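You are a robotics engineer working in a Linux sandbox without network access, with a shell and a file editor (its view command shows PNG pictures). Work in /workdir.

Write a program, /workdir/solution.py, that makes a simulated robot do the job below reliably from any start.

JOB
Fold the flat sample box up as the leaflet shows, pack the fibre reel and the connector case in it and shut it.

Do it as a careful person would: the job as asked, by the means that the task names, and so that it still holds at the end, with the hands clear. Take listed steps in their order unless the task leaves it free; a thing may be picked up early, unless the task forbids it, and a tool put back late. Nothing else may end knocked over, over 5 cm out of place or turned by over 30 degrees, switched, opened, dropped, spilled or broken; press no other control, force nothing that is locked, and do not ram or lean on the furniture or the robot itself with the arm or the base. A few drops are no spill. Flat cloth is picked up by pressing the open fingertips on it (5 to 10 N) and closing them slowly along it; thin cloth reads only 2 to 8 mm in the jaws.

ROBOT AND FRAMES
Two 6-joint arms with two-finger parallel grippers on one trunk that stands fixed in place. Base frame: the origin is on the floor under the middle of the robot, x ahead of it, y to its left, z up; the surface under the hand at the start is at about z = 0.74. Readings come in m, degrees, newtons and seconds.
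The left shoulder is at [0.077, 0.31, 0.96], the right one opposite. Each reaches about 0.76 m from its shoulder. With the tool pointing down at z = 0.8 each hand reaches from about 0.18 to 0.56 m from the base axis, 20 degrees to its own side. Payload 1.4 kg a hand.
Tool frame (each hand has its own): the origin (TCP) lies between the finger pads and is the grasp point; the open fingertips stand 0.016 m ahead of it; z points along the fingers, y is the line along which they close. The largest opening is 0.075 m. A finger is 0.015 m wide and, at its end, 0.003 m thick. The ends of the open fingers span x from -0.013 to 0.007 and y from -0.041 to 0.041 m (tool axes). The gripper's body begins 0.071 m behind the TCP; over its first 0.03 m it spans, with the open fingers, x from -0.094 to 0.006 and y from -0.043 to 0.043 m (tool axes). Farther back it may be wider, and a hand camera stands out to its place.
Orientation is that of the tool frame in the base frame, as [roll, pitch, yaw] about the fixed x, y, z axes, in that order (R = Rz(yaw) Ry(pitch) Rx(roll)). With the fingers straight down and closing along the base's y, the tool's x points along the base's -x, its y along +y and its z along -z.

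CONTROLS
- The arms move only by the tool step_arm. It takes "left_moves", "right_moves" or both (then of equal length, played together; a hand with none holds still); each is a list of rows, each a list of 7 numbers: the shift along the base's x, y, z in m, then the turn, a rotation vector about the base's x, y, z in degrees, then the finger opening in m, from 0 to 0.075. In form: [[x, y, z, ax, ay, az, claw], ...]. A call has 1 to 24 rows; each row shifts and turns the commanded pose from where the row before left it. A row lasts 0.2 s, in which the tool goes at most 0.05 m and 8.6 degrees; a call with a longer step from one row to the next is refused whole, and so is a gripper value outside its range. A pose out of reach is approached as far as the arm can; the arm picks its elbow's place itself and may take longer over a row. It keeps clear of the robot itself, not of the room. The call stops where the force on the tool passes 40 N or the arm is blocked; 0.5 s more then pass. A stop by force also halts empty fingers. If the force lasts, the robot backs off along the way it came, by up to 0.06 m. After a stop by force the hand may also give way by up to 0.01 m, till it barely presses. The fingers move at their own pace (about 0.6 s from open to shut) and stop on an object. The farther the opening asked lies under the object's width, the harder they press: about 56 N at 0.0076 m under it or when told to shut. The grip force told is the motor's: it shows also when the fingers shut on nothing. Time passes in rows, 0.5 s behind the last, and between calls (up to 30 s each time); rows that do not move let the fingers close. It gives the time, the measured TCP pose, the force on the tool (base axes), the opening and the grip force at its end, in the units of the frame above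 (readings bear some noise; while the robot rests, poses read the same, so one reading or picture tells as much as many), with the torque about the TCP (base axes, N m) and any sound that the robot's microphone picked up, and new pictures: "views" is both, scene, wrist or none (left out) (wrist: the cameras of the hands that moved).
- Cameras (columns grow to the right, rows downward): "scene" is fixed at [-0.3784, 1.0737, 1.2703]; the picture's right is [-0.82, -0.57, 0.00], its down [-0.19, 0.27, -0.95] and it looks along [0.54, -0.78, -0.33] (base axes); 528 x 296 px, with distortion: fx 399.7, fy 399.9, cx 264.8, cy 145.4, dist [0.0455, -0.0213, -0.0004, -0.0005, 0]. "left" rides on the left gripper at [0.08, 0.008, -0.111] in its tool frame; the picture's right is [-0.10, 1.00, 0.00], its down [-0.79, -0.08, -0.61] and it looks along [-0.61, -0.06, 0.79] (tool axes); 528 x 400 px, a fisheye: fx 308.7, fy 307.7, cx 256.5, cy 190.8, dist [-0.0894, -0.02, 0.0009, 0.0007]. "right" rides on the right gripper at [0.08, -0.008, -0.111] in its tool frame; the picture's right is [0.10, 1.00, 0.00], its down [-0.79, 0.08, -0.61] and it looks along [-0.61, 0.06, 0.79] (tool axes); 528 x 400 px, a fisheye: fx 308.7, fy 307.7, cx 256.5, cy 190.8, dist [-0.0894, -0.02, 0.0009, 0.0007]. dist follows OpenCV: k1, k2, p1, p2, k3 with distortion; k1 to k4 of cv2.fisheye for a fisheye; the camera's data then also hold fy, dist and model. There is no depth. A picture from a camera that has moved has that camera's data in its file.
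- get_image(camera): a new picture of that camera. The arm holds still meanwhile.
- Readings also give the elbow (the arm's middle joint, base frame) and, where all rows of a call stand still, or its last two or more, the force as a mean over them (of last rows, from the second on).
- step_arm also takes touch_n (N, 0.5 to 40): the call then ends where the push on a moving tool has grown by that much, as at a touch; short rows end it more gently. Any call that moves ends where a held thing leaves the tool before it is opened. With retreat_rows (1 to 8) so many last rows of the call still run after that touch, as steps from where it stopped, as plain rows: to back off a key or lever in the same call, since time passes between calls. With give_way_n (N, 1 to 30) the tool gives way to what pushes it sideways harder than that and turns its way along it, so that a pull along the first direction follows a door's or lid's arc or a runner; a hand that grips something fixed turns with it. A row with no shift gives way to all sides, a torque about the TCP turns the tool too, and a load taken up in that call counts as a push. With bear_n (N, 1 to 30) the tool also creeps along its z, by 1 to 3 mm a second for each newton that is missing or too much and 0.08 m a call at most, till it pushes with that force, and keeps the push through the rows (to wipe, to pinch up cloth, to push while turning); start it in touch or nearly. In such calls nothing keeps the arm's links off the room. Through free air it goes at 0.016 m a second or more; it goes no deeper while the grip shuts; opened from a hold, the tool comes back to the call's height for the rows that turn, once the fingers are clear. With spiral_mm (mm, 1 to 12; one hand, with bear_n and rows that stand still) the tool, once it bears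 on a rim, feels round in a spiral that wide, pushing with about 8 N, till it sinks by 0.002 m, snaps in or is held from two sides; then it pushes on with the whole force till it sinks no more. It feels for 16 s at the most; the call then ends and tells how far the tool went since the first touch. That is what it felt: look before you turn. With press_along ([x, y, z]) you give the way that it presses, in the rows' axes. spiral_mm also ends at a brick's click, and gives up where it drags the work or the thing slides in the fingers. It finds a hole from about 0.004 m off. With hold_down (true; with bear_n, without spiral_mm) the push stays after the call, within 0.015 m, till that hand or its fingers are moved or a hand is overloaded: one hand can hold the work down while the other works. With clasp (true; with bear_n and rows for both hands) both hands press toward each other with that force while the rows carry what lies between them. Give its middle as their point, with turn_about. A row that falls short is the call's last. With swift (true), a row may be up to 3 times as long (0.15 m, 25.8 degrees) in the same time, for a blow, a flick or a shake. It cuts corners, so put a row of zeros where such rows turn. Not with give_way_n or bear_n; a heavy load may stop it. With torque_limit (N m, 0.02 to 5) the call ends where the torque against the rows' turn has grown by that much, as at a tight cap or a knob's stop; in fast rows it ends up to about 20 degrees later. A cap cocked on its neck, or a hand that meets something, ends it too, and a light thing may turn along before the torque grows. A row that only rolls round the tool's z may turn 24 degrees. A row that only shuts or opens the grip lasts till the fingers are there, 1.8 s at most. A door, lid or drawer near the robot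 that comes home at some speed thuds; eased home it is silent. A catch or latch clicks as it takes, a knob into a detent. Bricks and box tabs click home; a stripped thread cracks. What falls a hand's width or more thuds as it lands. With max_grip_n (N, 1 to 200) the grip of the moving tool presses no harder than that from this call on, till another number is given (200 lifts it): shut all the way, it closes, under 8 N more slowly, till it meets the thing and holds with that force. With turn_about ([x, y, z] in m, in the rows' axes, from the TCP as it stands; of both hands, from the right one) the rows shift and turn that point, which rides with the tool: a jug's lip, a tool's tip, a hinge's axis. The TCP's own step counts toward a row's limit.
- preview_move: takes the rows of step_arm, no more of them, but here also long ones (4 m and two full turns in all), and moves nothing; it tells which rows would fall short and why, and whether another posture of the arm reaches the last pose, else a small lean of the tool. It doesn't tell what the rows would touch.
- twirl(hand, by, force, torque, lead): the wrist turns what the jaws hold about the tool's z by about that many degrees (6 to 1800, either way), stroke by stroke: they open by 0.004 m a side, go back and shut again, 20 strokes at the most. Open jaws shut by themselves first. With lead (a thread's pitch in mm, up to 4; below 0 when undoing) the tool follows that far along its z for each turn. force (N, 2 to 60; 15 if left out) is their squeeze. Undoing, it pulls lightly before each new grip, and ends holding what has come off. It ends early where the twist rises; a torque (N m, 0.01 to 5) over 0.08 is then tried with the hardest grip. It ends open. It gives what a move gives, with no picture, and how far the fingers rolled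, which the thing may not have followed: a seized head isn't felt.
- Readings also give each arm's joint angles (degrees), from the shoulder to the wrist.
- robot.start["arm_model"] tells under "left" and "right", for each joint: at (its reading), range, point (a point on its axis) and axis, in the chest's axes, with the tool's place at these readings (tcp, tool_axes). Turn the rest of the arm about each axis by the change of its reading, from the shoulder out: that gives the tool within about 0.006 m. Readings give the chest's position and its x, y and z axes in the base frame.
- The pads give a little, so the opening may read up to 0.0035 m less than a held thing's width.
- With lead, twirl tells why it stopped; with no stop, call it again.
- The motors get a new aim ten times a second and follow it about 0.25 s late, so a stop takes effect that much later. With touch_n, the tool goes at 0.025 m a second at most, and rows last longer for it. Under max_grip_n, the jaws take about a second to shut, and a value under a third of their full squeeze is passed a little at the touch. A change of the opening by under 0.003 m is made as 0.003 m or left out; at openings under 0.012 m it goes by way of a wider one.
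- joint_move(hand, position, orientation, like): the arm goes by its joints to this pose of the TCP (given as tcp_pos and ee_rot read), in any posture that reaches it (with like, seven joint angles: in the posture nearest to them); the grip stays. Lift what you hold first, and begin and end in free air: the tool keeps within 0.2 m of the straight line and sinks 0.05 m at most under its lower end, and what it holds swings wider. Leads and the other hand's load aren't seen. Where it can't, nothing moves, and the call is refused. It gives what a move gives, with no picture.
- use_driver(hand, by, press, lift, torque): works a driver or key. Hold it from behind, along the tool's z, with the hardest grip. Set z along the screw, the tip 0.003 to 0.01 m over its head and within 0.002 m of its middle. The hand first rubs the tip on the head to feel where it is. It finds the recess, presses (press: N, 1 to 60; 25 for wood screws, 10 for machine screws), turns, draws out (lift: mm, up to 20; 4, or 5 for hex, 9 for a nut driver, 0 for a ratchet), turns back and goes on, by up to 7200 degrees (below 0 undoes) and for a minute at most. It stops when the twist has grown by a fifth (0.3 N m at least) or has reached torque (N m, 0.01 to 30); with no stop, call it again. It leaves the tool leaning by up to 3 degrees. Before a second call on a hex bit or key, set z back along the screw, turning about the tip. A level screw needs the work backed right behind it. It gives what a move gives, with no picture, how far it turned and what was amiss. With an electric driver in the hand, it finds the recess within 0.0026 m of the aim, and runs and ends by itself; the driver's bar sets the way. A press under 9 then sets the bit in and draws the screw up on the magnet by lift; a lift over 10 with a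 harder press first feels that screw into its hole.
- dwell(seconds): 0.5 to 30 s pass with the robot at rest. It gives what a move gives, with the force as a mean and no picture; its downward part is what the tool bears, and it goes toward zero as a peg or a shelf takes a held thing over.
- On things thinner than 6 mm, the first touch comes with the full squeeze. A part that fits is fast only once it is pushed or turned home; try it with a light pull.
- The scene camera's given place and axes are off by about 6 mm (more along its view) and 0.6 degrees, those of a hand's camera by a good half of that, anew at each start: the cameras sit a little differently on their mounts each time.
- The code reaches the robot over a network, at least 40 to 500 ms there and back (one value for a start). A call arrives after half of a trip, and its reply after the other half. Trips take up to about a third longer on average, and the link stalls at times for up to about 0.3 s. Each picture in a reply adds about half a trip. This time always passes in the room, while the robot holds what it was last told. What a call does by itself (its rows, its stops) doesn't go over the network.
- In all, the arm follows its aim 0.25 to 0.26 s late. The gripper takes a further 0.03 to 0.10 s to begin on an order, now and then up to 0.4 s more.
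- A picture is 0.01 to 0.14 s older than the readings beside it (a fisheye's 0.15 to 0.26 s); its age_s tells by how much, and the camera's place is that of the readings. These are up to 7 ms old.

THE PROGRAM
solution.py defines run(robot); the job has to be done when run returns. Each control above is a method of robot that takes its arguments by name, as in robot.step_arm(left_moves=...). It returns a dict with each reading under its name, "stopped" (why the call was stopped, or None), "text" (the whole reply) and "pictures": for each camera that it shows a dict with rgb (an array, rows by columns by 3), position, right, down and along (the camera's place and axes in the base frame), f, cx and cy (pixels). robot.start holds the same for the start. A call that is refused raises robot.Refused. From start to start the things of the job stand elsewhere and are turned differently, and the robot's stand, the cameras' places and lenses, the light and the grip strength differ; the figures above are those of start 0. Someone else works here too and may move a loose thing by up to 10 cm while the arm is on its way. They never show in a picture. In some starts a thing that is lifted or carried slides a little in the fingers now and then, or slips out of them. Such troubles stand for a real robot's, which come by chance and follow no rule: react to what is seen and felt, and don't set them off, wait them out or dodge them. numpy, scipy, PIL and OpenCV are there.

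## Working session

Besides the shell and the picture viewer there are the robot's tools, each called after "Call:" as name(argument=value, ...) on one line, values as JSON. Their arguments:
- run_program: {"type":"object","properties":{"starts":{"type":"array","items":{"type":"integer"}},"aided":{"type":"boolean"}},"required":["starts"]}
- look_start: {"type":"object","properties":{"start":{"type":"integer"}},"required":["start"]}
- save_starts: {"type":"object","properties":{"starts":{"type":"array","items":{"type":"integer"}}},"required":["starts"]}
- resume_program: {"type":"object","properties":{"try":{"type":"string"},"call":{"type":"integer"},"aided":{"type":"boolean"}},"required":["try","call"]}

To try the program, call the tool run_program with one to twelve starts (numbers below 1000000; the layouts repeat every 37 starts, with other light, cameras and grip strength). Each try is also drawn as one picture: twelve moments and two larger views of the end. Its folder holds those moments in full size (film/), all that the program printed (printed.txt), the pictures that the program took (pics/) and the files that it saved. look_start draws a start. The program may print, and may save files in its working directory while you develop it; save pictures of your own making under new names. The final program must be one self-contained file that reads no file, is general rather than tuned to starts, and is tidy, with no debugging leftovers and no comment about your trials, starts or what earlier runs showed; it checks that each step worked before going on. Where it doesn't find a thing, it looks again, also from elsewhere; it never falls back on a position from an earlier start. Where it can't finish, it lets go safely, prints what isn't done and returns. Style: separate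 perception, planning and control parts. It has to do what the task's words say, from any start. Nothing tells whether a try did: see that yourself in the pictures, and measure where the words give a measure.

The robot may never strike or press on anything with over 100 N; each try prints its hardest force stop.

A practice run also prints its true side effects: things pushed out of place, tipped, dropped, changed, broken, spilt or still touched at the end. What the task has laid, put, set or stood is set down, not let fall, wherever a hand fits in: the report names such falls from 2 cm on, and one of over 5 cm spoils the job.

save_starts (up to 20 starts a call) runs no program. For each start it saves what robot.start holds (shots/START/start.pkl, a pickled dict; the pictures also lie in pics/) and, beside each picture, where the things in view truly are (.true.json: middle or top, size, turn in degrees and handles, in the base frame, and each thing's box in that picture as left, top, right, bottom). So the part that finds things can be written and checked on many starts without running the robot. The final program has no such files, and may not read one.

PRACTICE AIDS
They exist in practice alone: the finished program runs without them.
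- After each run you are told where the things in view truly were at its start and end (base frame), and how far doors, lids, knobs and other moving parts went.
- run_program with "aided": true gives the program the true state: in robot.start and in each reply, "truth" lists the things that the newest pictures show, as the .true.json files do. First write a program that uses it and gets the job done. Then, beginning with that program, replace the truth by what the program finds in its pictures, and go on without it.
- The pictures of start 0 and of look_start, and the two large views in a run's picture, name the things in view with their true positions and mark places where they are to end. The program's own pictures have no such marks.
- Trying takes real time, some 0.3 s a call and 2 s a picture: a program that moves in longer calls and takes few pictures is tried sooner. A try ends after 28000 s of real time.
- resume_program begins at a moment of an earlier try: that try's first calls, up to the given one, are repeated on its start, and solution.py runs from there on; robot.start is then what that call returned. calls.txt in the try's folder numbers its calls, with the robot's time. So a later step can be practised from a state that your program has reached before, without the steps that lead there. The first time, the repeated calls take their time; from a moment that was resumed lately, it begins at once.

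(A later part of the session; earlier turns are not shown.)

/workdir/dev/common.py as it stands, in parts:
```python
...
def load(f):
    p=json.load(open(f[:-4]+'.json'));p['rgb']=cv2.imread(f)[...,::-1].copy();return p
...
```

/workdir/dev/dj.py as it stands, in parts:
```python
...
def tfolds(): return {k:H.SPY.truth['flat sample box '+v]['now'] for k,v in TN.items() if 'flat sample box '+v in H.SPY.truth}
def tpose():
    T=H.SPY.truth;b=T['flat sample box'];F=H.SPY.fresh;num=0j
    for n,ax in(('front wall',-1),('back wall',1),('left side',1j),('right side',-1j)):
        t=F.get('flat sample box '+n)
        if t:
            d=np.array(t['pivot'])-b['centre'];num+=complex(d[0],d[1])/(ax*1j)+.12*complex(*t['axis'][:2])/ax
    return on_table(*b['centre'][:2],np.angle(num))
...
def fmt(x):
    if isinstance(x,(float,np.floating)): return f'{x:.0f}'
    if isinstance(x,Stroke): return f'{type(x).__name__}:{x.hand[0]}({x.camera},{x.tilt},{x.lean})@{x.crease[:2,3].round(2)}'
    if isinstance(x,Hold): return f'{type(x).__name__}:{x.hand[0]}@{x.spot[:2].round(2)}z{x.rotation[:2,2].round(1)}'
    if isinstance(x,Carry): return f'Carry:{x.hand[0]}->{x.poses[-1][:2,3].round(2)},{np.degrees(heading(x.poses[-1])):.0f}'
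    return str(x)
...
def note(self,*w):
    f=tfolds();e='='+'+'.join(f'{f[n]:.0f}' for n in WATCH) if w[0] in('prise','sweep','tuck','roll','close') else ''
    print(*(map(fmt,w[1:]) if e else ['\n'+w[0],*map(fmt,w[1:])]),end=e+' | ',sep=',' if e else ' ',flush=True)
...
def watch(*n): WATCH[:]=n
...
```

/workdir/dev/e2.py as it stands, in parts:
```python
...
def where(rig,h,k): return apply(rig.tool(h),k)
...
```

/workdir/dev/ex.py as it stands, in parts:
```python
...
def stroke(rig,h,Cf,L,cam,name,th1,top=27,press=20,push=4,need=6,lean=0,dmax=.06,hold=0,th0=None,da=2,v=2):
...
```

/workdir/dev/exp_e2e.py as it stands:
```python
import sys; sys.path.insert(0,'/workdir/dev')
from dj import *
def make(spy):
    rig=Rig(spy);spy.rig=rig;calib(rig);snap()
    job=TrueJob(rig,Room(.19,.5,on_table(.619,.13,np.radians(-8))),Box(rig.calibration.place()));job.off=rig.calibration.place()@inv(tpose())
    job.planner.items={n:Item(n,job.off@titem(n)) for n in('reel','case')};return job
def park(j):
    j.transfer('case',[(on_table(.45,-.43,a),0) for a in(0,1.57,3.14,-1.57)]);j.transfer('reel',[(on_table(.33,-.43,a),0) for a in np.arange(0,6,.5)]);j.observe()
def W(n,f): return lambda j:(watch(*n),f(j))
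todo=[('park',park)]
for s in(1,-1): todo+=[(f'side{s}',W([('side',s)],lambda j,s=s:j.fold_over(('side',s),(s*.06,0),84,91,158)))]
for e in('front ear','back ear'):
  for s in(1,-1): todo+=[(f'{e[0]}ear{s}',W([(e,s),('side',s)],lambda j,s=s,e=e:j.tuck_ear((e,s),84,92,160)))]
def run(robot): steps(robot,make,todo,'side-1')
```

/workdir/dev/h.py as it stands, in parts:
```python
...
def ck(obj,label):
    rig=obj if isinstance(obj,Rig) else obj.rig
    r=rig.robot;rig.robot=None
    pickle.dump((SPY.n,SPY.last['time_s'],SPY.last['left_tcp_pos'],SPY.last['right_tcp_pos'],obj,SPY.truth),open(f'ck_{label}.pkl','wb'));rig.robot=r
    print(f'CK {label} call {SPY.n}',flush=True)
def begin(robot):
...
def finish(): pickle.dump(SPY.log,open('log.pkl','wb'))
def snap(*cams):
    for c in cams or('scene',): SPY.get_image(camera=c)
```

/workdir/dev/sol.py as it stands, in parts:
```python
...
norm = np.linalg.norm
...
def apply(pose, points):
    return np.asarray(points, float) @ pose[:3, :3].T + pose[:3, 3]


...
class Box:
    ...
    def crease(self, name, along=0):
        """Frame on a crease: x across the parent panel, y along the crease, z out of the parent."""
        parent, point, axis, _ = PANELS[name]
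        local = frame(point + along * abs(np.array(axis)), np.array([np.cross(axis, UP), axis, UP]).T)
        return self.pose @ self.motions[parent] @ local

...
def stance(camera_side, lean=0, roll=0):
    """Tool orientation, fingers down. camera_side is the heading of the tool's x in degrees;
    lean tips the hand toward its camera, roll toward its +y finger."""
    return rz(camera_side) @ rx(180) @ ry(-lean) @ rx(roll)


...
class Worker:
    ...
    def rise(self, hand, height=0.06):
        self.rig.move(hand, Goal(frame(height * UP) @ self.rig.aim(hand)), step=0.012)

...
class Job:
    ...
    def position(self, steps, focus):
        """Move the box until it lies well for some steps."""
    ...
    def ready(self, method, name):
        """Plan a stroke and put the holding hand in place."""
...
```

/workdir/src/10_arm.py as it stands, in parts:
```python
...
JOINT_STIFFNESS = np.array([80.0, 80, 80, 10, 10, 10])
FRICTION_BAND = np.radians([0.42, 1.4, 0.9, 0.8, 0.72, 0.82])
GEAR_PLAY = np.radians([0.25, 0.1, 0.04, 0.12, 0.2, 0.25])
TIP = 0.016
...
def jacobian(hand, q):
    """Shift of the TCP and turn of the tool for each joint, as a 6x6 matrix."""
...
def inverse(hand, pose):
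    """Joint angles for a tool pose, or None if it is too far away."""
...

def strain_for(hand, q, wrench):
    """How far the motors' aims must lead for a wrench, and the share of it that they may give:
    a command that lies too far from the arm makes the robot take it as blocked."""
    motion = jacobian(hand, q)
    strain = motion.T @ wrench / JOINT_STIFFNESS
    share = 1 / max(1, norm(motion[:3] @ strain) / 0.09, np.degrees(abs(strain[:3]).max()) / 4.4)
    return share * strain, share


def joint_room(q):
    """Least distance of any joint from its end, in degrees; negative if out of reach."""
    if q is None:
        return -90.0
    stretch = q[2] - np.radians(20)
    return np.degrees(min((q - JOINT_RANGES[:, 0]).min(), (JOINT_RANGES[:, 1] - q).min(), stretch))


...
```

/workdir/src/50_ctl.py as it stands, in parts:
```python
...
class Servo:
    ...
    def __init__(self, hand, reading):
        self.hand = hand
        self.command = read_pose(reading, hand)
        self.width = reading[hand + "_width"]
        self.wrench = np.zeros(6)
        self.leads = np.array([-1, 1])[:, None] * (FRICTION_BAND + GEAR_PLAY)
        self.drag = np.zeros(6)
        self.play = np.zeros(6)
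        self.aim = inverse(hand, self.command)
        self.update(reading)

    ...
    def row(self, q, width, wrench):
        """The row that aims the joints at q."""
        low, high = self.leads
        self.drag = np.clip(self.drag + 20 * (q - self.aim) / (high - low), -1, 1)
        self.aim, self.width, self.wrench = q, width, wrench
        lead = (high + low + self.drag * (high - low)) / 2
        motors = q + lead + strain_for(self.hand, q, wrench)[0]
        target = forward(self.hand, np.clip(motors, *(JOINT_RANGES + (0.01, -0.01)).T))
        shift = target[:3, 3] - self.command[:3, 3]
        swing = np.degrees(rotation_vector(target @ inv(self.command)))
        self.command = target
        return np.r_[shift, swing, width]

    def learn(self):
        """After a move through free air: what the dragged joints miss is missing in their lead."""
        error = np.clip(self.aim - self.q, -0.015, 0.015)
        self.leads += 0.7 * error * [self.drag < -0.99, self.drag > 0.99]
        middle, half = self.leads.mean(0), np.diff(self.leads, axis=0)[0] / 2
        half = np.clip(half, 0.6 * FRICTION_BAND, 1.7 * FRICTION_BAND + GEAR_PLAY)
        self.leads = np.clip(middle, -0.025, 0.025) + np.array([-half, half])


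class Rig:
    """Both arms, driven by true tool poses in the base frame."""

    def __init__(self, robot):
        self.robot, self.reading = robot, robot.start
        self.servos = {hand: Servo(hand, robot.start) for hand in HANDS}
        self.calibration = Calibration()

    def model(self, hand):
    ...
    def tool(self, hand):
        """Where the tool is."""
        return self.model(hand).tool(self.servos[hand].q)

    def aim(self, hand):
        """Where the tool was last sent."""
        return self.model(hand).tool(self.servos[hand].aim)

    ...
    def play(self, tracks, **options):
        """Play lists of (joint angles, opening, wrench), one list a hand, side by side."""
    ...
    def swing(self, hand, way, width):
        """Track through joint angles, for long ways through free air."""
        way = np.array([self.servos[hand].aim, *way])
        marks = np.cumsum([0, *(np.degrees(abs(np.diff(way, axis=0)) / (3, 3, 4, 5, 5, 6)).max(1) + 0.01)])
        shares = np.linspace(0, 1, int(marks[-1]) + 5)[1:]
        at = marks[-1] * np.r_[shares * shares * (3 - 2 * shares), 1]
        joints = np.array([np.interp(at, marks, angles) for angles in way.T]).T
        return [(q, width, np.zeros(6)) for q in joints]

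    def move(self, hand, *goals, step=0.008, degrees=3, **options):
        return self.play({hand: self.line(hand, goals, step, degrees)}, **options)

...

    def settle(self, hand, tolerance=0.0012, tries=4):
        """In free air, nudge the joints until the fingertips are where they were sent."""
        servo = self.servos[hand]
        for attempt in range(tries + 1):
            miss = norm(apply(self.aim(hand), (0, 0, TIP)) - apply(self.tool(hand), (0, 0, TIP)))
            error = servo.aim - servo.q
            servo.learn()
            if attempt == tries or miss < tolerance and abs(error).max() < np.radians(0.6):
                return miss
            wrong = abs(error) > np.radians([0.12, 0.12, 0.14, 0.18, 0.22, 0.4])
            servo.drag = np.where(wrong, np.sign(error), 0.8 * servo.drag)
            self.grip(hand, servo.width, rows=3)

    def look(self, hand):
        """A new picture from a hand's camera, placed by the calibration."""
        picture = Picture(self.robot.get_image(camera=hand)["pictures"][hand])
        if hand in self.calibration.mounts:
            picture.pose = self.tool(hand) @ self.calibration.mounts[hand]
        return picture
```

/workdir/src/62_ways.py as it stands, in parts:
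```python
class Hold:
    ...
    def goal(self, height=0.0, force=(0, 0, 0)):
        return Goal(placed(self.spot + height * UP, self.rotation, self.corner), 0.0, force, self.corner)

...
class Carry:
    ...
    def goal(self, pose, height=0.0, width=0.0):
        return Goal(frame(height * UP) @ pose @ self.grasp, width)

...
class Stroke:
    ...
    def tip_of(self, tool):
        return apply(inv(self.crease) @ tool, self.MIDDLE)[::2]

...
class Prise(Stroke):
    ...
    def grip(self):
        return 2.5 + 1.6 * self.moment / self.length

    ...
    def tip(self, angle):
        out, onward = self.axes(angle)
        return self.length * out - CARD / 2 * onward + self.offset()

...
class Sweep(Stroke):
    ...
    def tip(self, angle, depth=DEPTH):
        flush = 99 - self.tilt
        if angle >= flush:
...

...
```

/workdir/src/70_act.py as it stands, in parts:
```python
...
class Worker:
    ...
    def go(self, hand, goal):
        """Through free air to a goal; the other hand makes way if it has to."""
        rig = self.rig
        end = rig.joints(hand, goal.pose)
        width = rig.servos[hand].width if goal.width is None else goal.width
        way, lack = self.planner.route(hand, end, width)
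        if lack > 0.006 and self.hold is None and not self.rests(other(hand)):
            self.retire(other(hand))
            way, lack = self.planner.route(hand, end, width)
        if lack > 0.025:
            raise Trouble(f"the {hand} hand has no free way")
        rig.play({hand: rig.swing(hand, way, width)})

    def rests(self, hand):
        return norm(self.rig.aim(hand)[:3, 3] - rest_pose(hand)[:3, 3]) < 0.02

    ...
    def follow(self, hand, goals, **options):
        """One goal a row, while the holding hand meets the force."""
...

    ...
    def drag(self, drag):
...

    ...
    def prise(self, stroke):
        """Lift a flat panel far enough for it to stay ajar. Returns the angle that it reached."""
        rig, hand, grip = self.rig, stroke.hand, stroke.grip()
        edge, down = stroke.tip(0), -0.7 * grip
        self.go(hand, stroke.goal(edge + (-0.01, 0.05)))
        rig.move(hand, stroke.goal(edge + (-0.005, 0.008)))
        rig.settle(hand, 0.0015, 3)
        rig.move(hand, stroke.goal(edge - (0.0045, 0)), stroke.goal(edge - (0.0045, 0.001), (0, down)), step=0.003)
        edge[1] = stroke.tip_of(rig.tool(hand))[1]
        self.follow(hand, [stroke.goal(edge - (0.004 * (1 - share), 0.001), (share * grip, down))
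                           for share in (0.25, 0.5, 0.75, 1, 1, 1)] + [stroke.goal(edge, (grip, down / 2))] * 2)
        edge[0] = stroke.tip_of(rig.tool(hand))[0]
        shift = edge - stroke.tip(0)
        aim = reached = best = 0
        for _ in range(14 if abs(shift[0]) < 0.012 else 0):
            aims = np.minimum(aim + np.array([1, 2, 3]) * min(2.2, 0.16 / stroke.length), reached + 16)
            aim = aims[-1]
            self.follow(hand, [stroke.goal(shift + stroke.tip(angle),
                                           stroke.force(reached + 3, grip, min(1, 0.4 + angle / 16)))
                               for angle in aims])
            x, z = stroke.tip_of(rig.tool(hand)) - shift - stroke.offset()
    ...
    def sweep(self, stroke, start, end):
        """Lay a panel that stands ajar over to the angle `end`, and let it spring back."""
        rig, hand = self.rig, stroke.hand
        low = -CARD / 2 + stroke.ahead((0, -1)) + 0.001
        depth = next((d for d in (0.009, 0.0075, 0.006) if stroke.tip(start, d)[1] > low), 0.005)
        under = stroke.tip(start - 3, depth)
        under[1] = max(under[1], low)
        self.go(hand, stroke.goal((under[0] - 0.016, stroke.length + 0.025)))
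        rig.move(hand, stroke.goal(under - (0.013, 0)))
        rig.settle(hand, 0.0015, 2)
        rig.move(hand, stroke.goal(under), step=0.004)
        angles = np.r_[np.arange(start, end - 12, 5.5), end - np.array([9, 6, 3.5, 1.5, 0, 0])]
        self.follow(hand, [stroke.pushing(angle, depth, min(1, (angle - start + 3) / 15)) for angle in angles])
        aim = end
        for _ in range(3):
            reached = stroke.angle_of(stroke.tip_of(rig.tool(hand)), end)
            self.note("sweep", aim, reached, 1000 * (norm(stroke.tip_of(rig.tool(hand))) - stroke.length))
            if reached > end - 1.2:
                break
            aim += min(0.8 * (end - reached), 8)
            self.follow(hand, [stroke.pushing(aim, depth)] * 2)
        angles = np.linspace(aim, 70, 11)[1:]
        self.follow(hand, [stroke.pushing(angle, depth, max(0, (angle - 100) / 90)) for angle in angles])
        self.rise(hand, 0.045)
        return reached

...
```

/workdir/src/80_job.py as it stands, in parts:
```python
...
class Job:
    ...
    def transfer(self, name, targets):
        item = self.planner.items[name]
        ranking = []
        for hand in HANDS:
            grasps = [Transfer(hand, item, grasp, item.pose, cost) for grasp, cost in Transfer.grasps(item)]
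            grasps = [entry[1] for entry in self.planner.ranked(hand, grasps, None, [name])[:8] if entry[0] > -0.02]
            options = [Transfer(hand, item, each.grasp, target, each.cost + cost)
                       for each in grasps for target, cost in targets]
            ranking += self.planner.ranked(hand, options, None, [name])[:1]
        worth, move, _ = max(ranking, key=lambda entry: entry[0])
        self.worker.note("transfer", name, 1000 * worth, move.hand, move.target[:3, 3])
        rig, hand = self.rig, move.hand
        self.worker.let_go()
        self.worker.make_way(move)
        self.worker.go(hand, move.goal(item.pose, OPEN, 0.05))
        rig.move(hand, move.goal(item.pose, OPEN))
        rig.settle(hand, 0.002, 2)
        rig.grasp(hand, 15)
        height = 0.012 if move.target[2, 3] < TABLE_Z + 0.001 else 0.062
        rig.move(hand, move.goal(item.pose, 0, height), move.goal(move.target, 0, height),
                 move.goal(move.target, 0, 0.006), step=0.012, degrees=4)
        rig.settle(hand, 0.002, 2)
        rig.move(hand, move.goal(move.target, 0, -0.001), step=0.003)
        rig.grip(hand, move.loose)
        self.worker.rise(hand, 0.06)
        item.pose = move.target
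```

```bash
cd /workdir && python3 - <<'E'
s=open('src/50_ctl.py').read()
s=s.replace('''        self.leads = np.array([-1, 1])[:, None] * (FRICTION_BAND + GEAR_PLAY)
''','''        self.band = np.radians([[0, -0.1, -0.25, 0, 0, 0], [0] * 6]).T
        self.doubt = np.tile(np.diag(np.radians([0.25, 0.12]) ** 2), (6, 1, 1))
''')
s=s.replace('''        self.aim = inverse(hand, self.command)
''','''        self.aim = self.learnt_at = inverse(hand, self.command)
''')
s=s.replace('''        low, high = self.leads
        self.drag = np.clip(self.drag + 20 * (q - self.aim) / (high - low), -1, 1)
        self.aim, self.width, self.wrench = q, width, wrench
        lead = (high + low + self.drag * (high - low)) / 2
''','''        half = friction_band(q) + GEAR_PLAY + self.band[:, 1]
        self.drag = np.clip(self.drag + 10 * (q - self.aim) / half, -1, 1)
        self.aim, self.width, self.wrench = q, width, wrench
        lead = self.band[:, 0] + self.drag * half
''')
a=s.index('    def learn(self):');b=s.index('class Rig:')
s=s[:a]+'''    def learn(self):
        """After a move through free air: what the dragged joints miss is missing in their lead.
        A Kalman filter keeps the middle and the extra width of each joint's friction band."""
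        change = min(norm((self.aim - self.learnt_at)[1:4]), 0.5) / np.sin(self.aim[2] - 0.2) ** 2
        self.doubt[:, 0, 0] += (np.array([0.003, 0.008, 0.01, 0.006, 0.003, 0.003]) * change) ** 2 + 0.0005 ** 2
        self.learnt_at = self.aim
        for j in np.flatnonzero(abs(self.drag) > 0.99):
            sides = np.array([1, np.sign(self.drag[j])])
            gain = self.doubt[j] @ sides / (sides @ self.doubt[j] @ sides + np.radians(0.22) ** 2)
            self.band[j] += gain * np.clip(self.aim[j] - self.q[j], -0.025, 0.025)
            self.doubt[j] -= np.outer(gain, sides @ self.doubt[j])


'''+s[b:]
s=s.replace('''        shares = np.linspace(0, 1, int(marks[-1]) + 5)[1:]
        at = marks[-1] * np.r_[shares * shares * (3 - 2 * shares), 1]
''','''        speeds = np.r_[0.35, 0.7, np.ones(max(0, int(marks[-1] - 1.5))), 0.7, 0.4, 0.15, 0]
        at = marks[-1] * np.cumsum(speeds) / speeds.sum()
''')
s=s.replace("/ (3, 3, 4, 5, 5, 6))","/ (4, 3.5, 5, 6, 6, 7.5))")
a=s.index('    def settle(');b=s.index('    def look(')
s=s[:a]+'''    def settle(self, hand, tolerance=0.002, tries=2):
        """In free air, nudge the joints that lie farthest off until the fingertips are where they were sent."""
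        servo = self.servos[hand]
        servo.learn()
        for _ in range(tries):
            error = servo.aim - servo.q
            motion = jacobian(hand, servo.q)
            misses = (motion[:3] + np.cross(motion[3:].T, TIP * self.tool(hand)[:3, 2]).T) * error
            if norm(misses.sum(1)) < tolerance:
                break
            choices = np.array(list(product((0, 1), repeat=6)))
            scatter = (norm(motion[:3], axis=0) * np.radians(0.15)) ** 2
            left = norm((1 - choices) @ misses.T, axis=1) ** 2 + choices @ scatter
            chosen = choices[left.argmin()] > 0
            if not chosen.any():
                break
            same = chosen & (servo.drag * np.sign(error) > 0.99)
            servo.band[same, 0] += 0.4 * error[same]
            servo.drag = np.where(chosen, np.sign(error), 0.6 * servo.drag)
            self.grip(hand, servo.width, rows=2)
            servo.learn()

'''+s[b:]
open('src/50_ctl.py','w').write(s)
s=open('src/10_arm.py').read()
s=s.replace("FRICTION_BAND = np.radians([0.42, 1.4, 0.9, 0.8, 0.72, 0.82])\n","")
s=s.replace('''def strain_for(''','''def friction_band(q):
    """How far each motor's aim leads its joint in a slow move; the shoulder's grows with its load."""
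    lever = np.array([0.264, 0.139, 0.08]) @ np.sin(np.cumsum(q[1:4]) - (0, 0.24, 0))
    return np.radians([0.4, 0.53 + 3.4 * lever, 0.84, 0.74, 0.77, 0.78])


def strain_for(''')
s=s.replace("stretch = q[2] - np.radians(20)","stretch = (q[2] - np.radians(22)) / 2.4")
open('src/10_arm.py','w').write(s)
s=open('src/70_act.py').read()
s=s.replace('''        rig.play({hand: rig.swing(hand, way, width)})

    def rests''','''        rig.play({hand: rig.swing(hand, way, width)})
        rig.servos[hand].learn()

    def rests''')
a=s.index("        edge, down = stroke.tip(0)");b=s.index("        shift = edge - stroke.tip(0)")
s=s[:a]+'''        edge, down = stroke.tip(0), -7.5
        self.go(hand, stroke.goal(edge + (-0.012, 0.05)))
        rig.move(hand, stroke.goal(edge + (-0.009, 0.006)))
        rig.settle(hand, 0.003)
        rig.move(hand, stroke.goal(edge - (0.009, 0)), stroke.goal(edge - (0.009, 0.001), (0, down)), step=0.003)
        landed = stroke.tip_of(rig.tool(hand))
        edge[1] = landed[1] + 0.001
        self.follow(hand, [stroke.goal(edge - (0.008 * (1 - share), 0.001), (share * 8, down * (1 - share / 3)))
                           for share in (0.2, 0.4, 0.6, 0.8, 1, 1)]
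                    + [stroke.goal(edge - (0, 0.001), (grip, down))] * 2 + [stroke.goal(edge, (grip, down / 2))] * 2)
        self.note("land", 1000 * (landed - stroke.tip(0)), 1000 * (stroke.tip_of(rig.tool(hand)) - stroke.tip(0)))
        edge[0] = stroke.tip_of(rig.tool(hand))[0]
'''+s[b:]
s=s.replace("rig.settle(hand, 0.002, 2)","rig.settle(hand)").replace("rig.settle(hand, 0.0015, 2)","rig.settle(hand)")
open('src/70_act.py','w').write(s)
s=open('src/62_ways.py').read()
s=s.replace("return 2.5 + 1.6 * self.moment / self.length","return 3 + 1.8 * self.moment / self.length")
open('src/62_ways.py','w').write(s)
s=open('dev/dj.py').read()
s=s.replace("    if isinstance(x,Stroke)","    if isinstance(x,np.ndarray) and abs(x).max()>1.5: return str(x.round(1))\n    if isinstance(x,Stroke)")
open('dev/dj.py','w').write(s)
E
sed -i 's/rig.settle(hand, 0.002, 2)/rig.settle(hand)/' src/80_job.py; grep -n FRICTION_BAND src/*.py dev/h.py dev/dj.py; python3 build.py; cp dev/exp_e2e.py solution.py; sed -i "s/steps(robot,make,todo,'side-1')/steps(robot,make,todo)/" solution.py; rm runs/037_start1/ck_*.pkl; python3 -c "import solution"
```

```text
(no output)
```

Call:
run_program(starts=[1], aided=true)

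```text
start 1: the program ran to its end; ended at 211 s after 103 calls; force stops 0; side effects: sample box is still touched; picture: runs/040_start1/film.png
truly, at the start (base frame, m): flat sample box middle [0.434, 0.067, 0.741], turned -3.0 degrees; fibre reel middle [0.481, -0.137, 0.753], turned -35.0 degrees; flat sample box inside top [0.435, 0.068, 0.743], turned -3.0 degrees; connector case middle [0.465, -0.249, 0.752], turned 51.0 degrees; flat sample box left side middle [0.326, 0.072, 0.741], turned to 0.0 degrees (shut 90.0, open 0.0); flat sample box left back ear middle [0.332, 0.17, 0.741], turned to 0.0 degrees (shut 90.0, open 0.0); flat sample box back wall middle [0.44, 0.165, 0.741], turned to -0.0 degrees (shut 90.0, open 0.0); flat sample box left front ear middle [0.321, -0.028, 0.741], turned to -0.0 degrees (shut 90.0, open 0.0); flat sample box left lid wing middle [0.347, 0.266, 0.741], turned to 0.0 degrees (shut 90.0, open 0.0); flat sample box front wall middle [0.429, -0.032, 0.741], turned to -0.0 degrees (shut 90.0, open 0.0); flat sample box lid middle [0.445, 0.258, 0.741], turned to 0.0 degrees (shut 90.0, open 0.0); flat sample box wall top middle [0.428, -0.056, 0.741], turned to -0.0 degrees (shut 90.0, open 0.0); flat sample box inner wall middle [0.427, -0.081, 0.741], turned to 0.0 degrees (shut 90.0, open 0.0); flat sample box right side middle [0.542, 0.061, 0.741], turned to 0.0 degrees (shut 90.0, open 0.0); flat sample box right back ear middle [0.547, 0.158, 0.741], turned to 0.0 degrees (shut 90.0, open 0.0); flat sample box lid flap middle [0.449, 0.346, 0.741], turned to 0.0 degrees (shut 90.0, open 0.0)
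truly, at the end (base frame, m): flat sample box middle [0.351, 0.023, 0.741], turned -3.0 degrees; fibre reel middle [0.34, -0.428, 0.753], turned 0.0 degrees; flat sample box inside top [0.351, 0.025, 0.743], turned -3.0 degrees; connector case middle [0.282, -0.385, 0.752], turned 0.0 degrees; flat sample box front wall middle [0.346, -0.075, 0.742], turned to 0.0 degrees (shut 90.0, open 0.0); flat sample box right side middle [0.459, 0.017, 0.742], turned to 0.1 degrees (shut 90.0, open 0.0); flat sample box left side middle [0.243, 0.029, 0.742], turned to 0.0 degrees (shut 90.0, open 0.0); flat sample box back wall middle [0.357, 0.121, 0.741], turned to 0.0 degrees (shut 90.0, open 0.0); flat sample box wall top middle [0.344, -0.1, 0.742], turned to -0.0 degrees (shut 90.0, open 0.0); flat sample box right back ear middle [0.465, 0.114, 0.742], turned to 0.1 degrees (shut 90.0, open 0.0); flat sample box left front ear middle [0.238, -0.071, 0.742], turned to 0.0 degrees (shut 90.0, open 0.0); flat sample box inner wall middle [0.343, -0.124, 0.742], turned to -0.0 degrees (shut 90.0, open 0.0); flat sample box right front ear middle [0.453, -0.083, 0.742], turned to 0.0 degrees (shut 90.0, open 0.0); flat sample box left back ear middle [0.249, 0.127, 0.742], turned to 0.0 degrees (shut 90.0, open 0.0); flat sample box lid middle [0.362, 0.214, 0.741], turned to -0.0 degrees (shut 90.0, open 0.0); flat sample box right lid wing middle [0.461, 0.211, 0.742], turned to 0.0 degrees (shut 90.0, open 0.0)
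truly, parts that move: flat sample box left side turns from 90 (shut) to 0 (open) degrees: 0 at the start, 0 to 0 on the way, 0 at the end; flat sample box left back ear turns from 90 (shut) to 0 (open) degrees: 0 at the start, 0 to 0 on the way, 0 at the end; flat sample box back wall turns from 90 (shut) to 0 (open) degrees: -0 at the start, -0 to -0 on the way, 0 at the end; flat sample box left front ear turns from 90 (shut) to 0 (open) degrees: -0 at the start, -0 to -0 on the way, 0 at the end; flat sample box left lid wing turns from 90 (shut) to 0 (open) degrees: 0 at the start, 0 to 0 on the way, 0 at the end; flat sample box front wall turns from 90 (shut) to 0 (open) degrees: -0 at the start, -0 to -0 on the way, 0 at the end; flat sample box lid turns from 90 (shut) to 0 (open) degrees: 0 at the start, 0 to 0 on the way, -0 at the end; flat sample box wall top turns from 90 (shut) to 0 (open) degrees: -0 at the start, -0 to -0 on the way, -0 at the end
CK start call 30

transfer case 15 right [ 0.45 -0.43  0.74] | 
transfer reel 15 right [ 0.33 -0.43  0.74] | 
[51] obs [0.434 0.067] -2.9 tilt 0 
CK park call 51

position 10 Drag:l@[0.42 0.12]z[ 0. -0.] | 
[56] obs [0.361 0.025] -4.5 tilt 0 
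plan ('side', 1) 13 Prise:l(90,-1,5)@[0.43 0.02] Hold:r@[0.35 0.03]z[0.3 0.3] | 
land [-11.8  -0.6] [5.4 1.4] | 7,123,-33=1 | 
[70] obs [0.354 0.023] -3.5 tilt 0 
plan ('side', 1) 15 Prise:l(-90,-1,5)@[0.43 0.02] Hold:r@[0.34 0.03]z[0.3 0.3] | 
land [-7.1 -1.2] [1.5 1.6] | 7,8,-0=6 | 13,12,-1=8 | 20,139,-30=0 | 
[81] obs [0.353 0.023] -3.5 tilt 0 
plan ('side', 1) 16 Prise:l(-90,-1,5)@[0.43 0.02] Hold:r@[0.34 0.03]z[0.3 0.3] | 
land [-10.2  -1.3] [1.2371 1.3747] | 7,7,-0=5 | 13,8,-1=6 | 20,12,-1=9 | 26,126,-32=-0 | 
[94] obs [0.352 0.023] -3.4 tilt 0 
plan ('side', 1) 15 Prise:l(-90,-1,5)@[0.43 0.02] Hold:r@[0.34 0.03]z[0.3 0.3] | 
land [-7.7 -1.1] [2.3 1.5] | 7,6,0=4 | 13,98,-36=0 | 
[103] obs [0.351 0.023] -3.4 tilt 0 Traceback (most recent call last):
  File "solution.py", line 11, in <lambda>
    for s in(1,-1): todo+=[(f'side{s}',W([('side',s)],lambda j,s=s:j.fold_over(('side',s),(s*.06,0),84,91,158)))]
                                                                   ~~~~~~~~~~~^^^^^^^^^^^^^^^^^^^^^^^^^^^^^^^^
  File "/workdir/dev/sol.py", line 1754, in fold_over
    self.ajar(name, 12)
    ~~~~~~~~~^^^^^^^^^^
  File "/workdir/dev/sol.py", line 1749, in ajar
    raise Trouble(f"the {kind(name)} cannot be lifted")
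sol.Trouble: the side cannot be lifted
```

```bash
cd /workdir && python3 - <<'E'
import sys;sys.path.insert(0,'/workdir/dev')
from dj import *
L=pickle.load(open('runs/040_start1/log.pkl','rb'));p=None
for n,f,kw,r,sv in L[28:56]:
    t={x['name']:x for x in r.get('truth',[])}
    if 'connector case' in t and t['connector case']['centre']!=p: p=t['connector case']['centre'];print(n,p,r.get('right_tcp_pos'),r.get('right_width'))
E
cat > solution.py <<'E'
import sys; sys.path.insert(0,'/workdir/dev')
from dj import *
def run(robot):
    spy,j,label=begin(robot);rig=j.rig;w=j.worker;name=('side',1);watch(name)
    try:
        j.position([(j.tactics.prise,name),(j.tactics.sweep,name)],(.06,0));s=j.ready(j.tactics.prise,name);ck(j,'held');hand=s.hand
        for lean,yaw in((5,8),(0,0)):
            s.crease=Box(j.off@tpose()).crease(name,0);s.rotation=lambda a:ry(1)@rz(-yaw*np.sign(s.camera))@stance(s.camera,lean);edge=s.tip(0)
            def N(l):
                C=Box(j.off@tpose()).crease(name,0);t=apply(inv(C)@rig.tool(hand),s.MIDDLE)[::2]-s.tip(0);v=rig.servos[hand]
                print(l,(t*1000).round(1),'st',np.degrees(v.strain[1:4]).round(1),'dr',v.drag[1:4].round(1),'a',tfolds()[name])
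            w.go(hand,s.goal(edge+(-.012,.05)));rig.move(hand,s.goal(edge+(-.009,.006)));rig.settle(hand,.003)
            rig.move(hand,s.goal(edge-(.009,0)),s.goal(edge-(.009,.001),(0,-7.5)),step=.003);N('land');snap(hand)
            for sh in(.2,.4,.6,.8,1): w.follow(hand,[s.goal(edge-(.008*(1-sh),.001),(sh*8,-7.5*(1-sh/3)))]);N(sh)
            w.follow(hand,[s.goal(edge-(0,.001),(7.5,-7.5))]*2);N('seat');snap(hand)
            w.follow(hand,[s.goal(edge,(7.5,-3.7))]*2);N('ease');snap(hand)
            w.follow(hand,[s.goal(edge,(2,-3.7)),s.goal(edge-(.004,0)),s.goal(edge+(-.01,.01))]);w.rise(hand,.04)
    except BaseException: traceback.print_exc(limit=-3,file=sys.stdout)
    finally: finish()
E
```

```text
29 [0.465, -0.249, 0.752] [0.3177, -0.3842, 0.9288] 0.0749
31 [0.394, -0.283, 0.752] [0.4638, -0.2417, 0.8073] 0.0749
45 [0.353, -0.333, 0.752] [0.4065, -0.2884, 0.7724] 0.0528
46 [0.283, -0.386, 0.752] [0.337, -0.4378, 0.7625] 0.0528
47 [0.282, -0.385, 0.752] [0.3355, -0.4358, 0.7631] 0.0528
```

Call:
resume_program(try="040_start1", call=51, aided=true)

```text
start 1: the program ran to its end; ended at 172 s after 42 calls; force stops 0; side effects: sample box is still touched; picture: runs/041_start1/film.png
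truly, at the start (base frame, m): flat sample box middle [0.434, 0.067, 0.741], turned -3.0 degrees; fibre reel middle [0.481, -0.137, 0.753], turned -35.0 degrees; flat sample box inside top [0.435, 0.068, 0.743], turned -3.0 degrees; connector case middle [0.465, -0.249, 0.752], turned 51.0 degrees; flat sample box left side middle [0.326, 0.072, 0.741], turned to 0.0 degrees (shut 90.0, open 0.0); flat sample box left back ear middle [0.332, 0.17, 0.741], turned to 0.0 degrees (shut 90.0, open 0.0); flat sample box back wall middle [0.44, 0.165, 0.741], turned to -0.0 degrees (shut 90.0, open 0.0); flat sample box left front ear middle [0.321, -0.028, 0.741], turned to -0.0 degrees (shut 90.0, open 0.0); flat sample box left lid wing middle [0.347, 0.266, 0.741], turned to 0.0 degrees (shut 90.0, open 0.0); flat sample box front wall middle [0.429, -0.032, 0.741], turned to -0.0 degrees (shut 90.0, open 0.0); flat sample box lid middle [0.445, 0.258, 0.741], turned to 0.0 degrees (shut 90.0, open 0.0); flat sample box wall top middle [0.428, -0.056, 0.741], turned to -0.0 degrees (shut 90.0, open 0.0); flat sample box inner wall middle [0.427, -0.081, 0.741], turned to 0.0 degrees (shut 90.0, open 0.0); flat sample box right side middle [0.542, 0.061, 0.741], turned to 0.0 degrees (shut 90.0, open 0.0); flat sample box right back ear middle [0.547, 0.158, 0.741], turned to 0.0 degrees (shut 90.0, open 0.0); flat sample box lid flap middle [0.449, 0.346, 0.741], turned to 0.0 degrees (shut 90.0, open 0.0)
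truly, at the end (base frame, m): flat sample box middle [0.355, 0.024, 0.741], turned -6.0 degrees; flat sample box inside top [0.355, 0.025, 0.743], turned -6.0 degrees; connector case middle [0.282, -0.385, 0.752], turned 0.0 degrees; flat sample box right side middle [0.462, 0.013, 0.742], turned to 0.5 degrees (shut 90.0, open 0.0); flat sample box front wall middle [0.345, -0.074, 0.742], turned to 0.0 degrees (shut 90.0, open 0.0); flat sample box left side middle [0.247, 0.034, 0.742], turned to 0.0 degrees (shut 90.0, open 0.0); flat sample box back wall middle [0.365, 0.121, 0.741], turned to 0.0 degrees (shut 90.0, open 0.0); flat sample box right back ear middle [0.472, 0.11, 0.742], turned to 0.0 degrees (shut 90.0, open 0.0); flat sample box wall top middle [0.342, -0.099, 0.742], turned to -0.0 degrees (shut 90.0, open 0.0); flat sample box right front ear middle [0.452, -0.087, 0.742], turned to 0.0 degrees (shut 90.0, open 0.0); flat sample box left front ear middle [0.237, -0.065, 0.742], turned to 0.0 degrees (shut 90.0, open 0.0); flat sample box inner wall middle [0.34, -0.123, 0.742], turned to -0.0 degrees (shut 90.0, open 0.0); flat sample box left back ear middle [0.257, 0.132, 0.742], turned to 0.0 degrees (shut 90.0, open 0.0); flat sample box lid middle [0.374, 0.214, 0.741], turned to -0.0 degrees (shut 90.0, open 0.0); flat sample box right lid wing middle [0.472, 0.207, 0.742], turned to 0.0 degrees (shut 90.0, open 0.0); flat sample box left lid wing middle [0.276, 0.227, 0.742], turned to 0.0 degrees (shut 90.0, open 0.0)
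truly, parts that move: flat sample box left side turns from 90 (shut) to 0 (open) degrees: 0 at the start, 0 to 0 on the way, 0 at the end; flat sample box left back ear turns from 90 (shut) to 0 (open) degrees: 0 at the start, 0 to 0 on the way, 0 at the end; flat sample box back wall turns from 90 (shut) to 0 (open) degrees: -0 at the start, -0 to -0 on the way, 0 at the end; flat sample box left front ear turns from 90 (shut) to 0 (open) degrees: -0 at the start, -0 to -0 on the way, 0 at the end; flat sample box left lid wing turns from 90 (shut) to 0 (open) degrees: 0 at the start, 0 to 0 on the way, 0 at the end; flat sample box front wall turns from 90 (shut) to 0 (open) degrees: -0 at the start, -0 to -0 on the way, 0 at the end; flat sample box lid turns from 90 (shut) to 0 (open) degrees: 0 at the start, 0 to 0 on the way, -0 at the end; flat sample box wall top turns from 90 (shut) to 0 (open) degrees: -0 at the start, -0 to -0 on the way, -0 at the end
resumed 040_start1/ck_park.pkl

position 10 Drag:l@[0.42 0.12]z[ 0. -0.] | 
[56] obs [0.358 0.025] -5.9 tilt 0 
plan ('side', 1) 13 Prise:l(90,-1,5)@[0.43 0.02] Hold:r@[0.35 0.03]z[0.3 0.3] | CK held call 60
land [-10.1  -0.5] st [ 3.1  2.9 -0.5] dr [ 1.  1. -1.] a 0.0
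0.2 [-9.4  0.2] st [-0.2  3.3  1.5] dr [-1.  1. -1.] a 0.0
0.4 [-8.9  0.5] st [-0.3  3.9  3.3] dr [-1.  1. -1.] a 0.0
0.6 [-5.9  1.1] st [0.1 3.4 5.6] dr [-1.  1. -1.] a 0.0
0.8 [-1.1  0.8] st [0.  4.  6.7] dr [-1.  1. -1.] a 0.0
1 [1.6 0.1] st [-0.4  5.1  7.7] dr [-1.  1. -1.] a -0.0
seat [1.2 1.1] st [1.  3.8 8.1] dr [-1.  1. -1.] a -0.0
ease [2.3 1.2] st [-0.1  2.5  9.4] dr [-1.   0.5  0.6] a -0.0
land [-8.7 -0.9] st [ 3.8  2.8 -0. ] dr [ 1.  1. -1.] a 0.1
0.2 [-8.4  1.2] st [0.9 2.6 2.5] dr [-1.  1. -1.] a 0.1
0.4 [-8.   1.5] st [1.2 2.5 5. ] dr [-1.  1. -1.] a 0.1
0.6 [-7.7  1.3] st [0.9 3.3 6.8] dr [-1.  1. -1.] a 0.1
0.8 [0.9 1.3] st [1.5 2.6 8.2] dr [-1.  1. -1.] a 0.1
1 [2.  1.3] st [ 1.5  2.9 10.3] dr [-1.  1. -1.] a 0.0
seat [1.9 0.7] st [2.  3.  9.3] dr [-1.  1. -1.] a 0.0
ease [2.2 1.6] st [ 0.9  2.  11. ] dr [-1.   0.6  0.8] a 0.0
```

```bash
cd /workdir; ls; wc -l src/*.py dev/*.py
```

```text
build.py
dev
pics
runs
shots
solution.py
src
start0
summ.py
    98 src/00_head.py
   109 src/10_arm.py
    51 src/15_hull.py
   108 src/20_box.py
   236 src/30_see.py
    43 src/40_cal.py
   200 src/50_ctl.py
   195 src/60_plan.py
   282 src/62_ways.py
   157 src/64_steps.py
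   217 src/70_act.py
   116 src/80_job.py
    24 dev/an1.py
    18 dev/an2.py
    55 dev/common.py
    30 dev/dims.py
    60 dev/dj.py
   125 dev/e2.py
   126 dev/ex.py
    14 dev/exp_e2e.py
    42 dev/fing.py
    65 dev/fit0.py
    21 dev/fr.py
    74 dev/geo.py
    25 dev/guardfit.py
    52 dev/h.py
    16 dev/jl.py
    56 dev/kin.py
     4 dev/lg.py
    33 dev/lib0.py
    18 dev/offs.py
  1812 dev/sol.py
    25 dev/study.py
    21 dev/study2.py
     9 dev/t1.py
    15 dev/t2.py
    15 dev/tr.py
    18 dev/v.py
  4585 total
```

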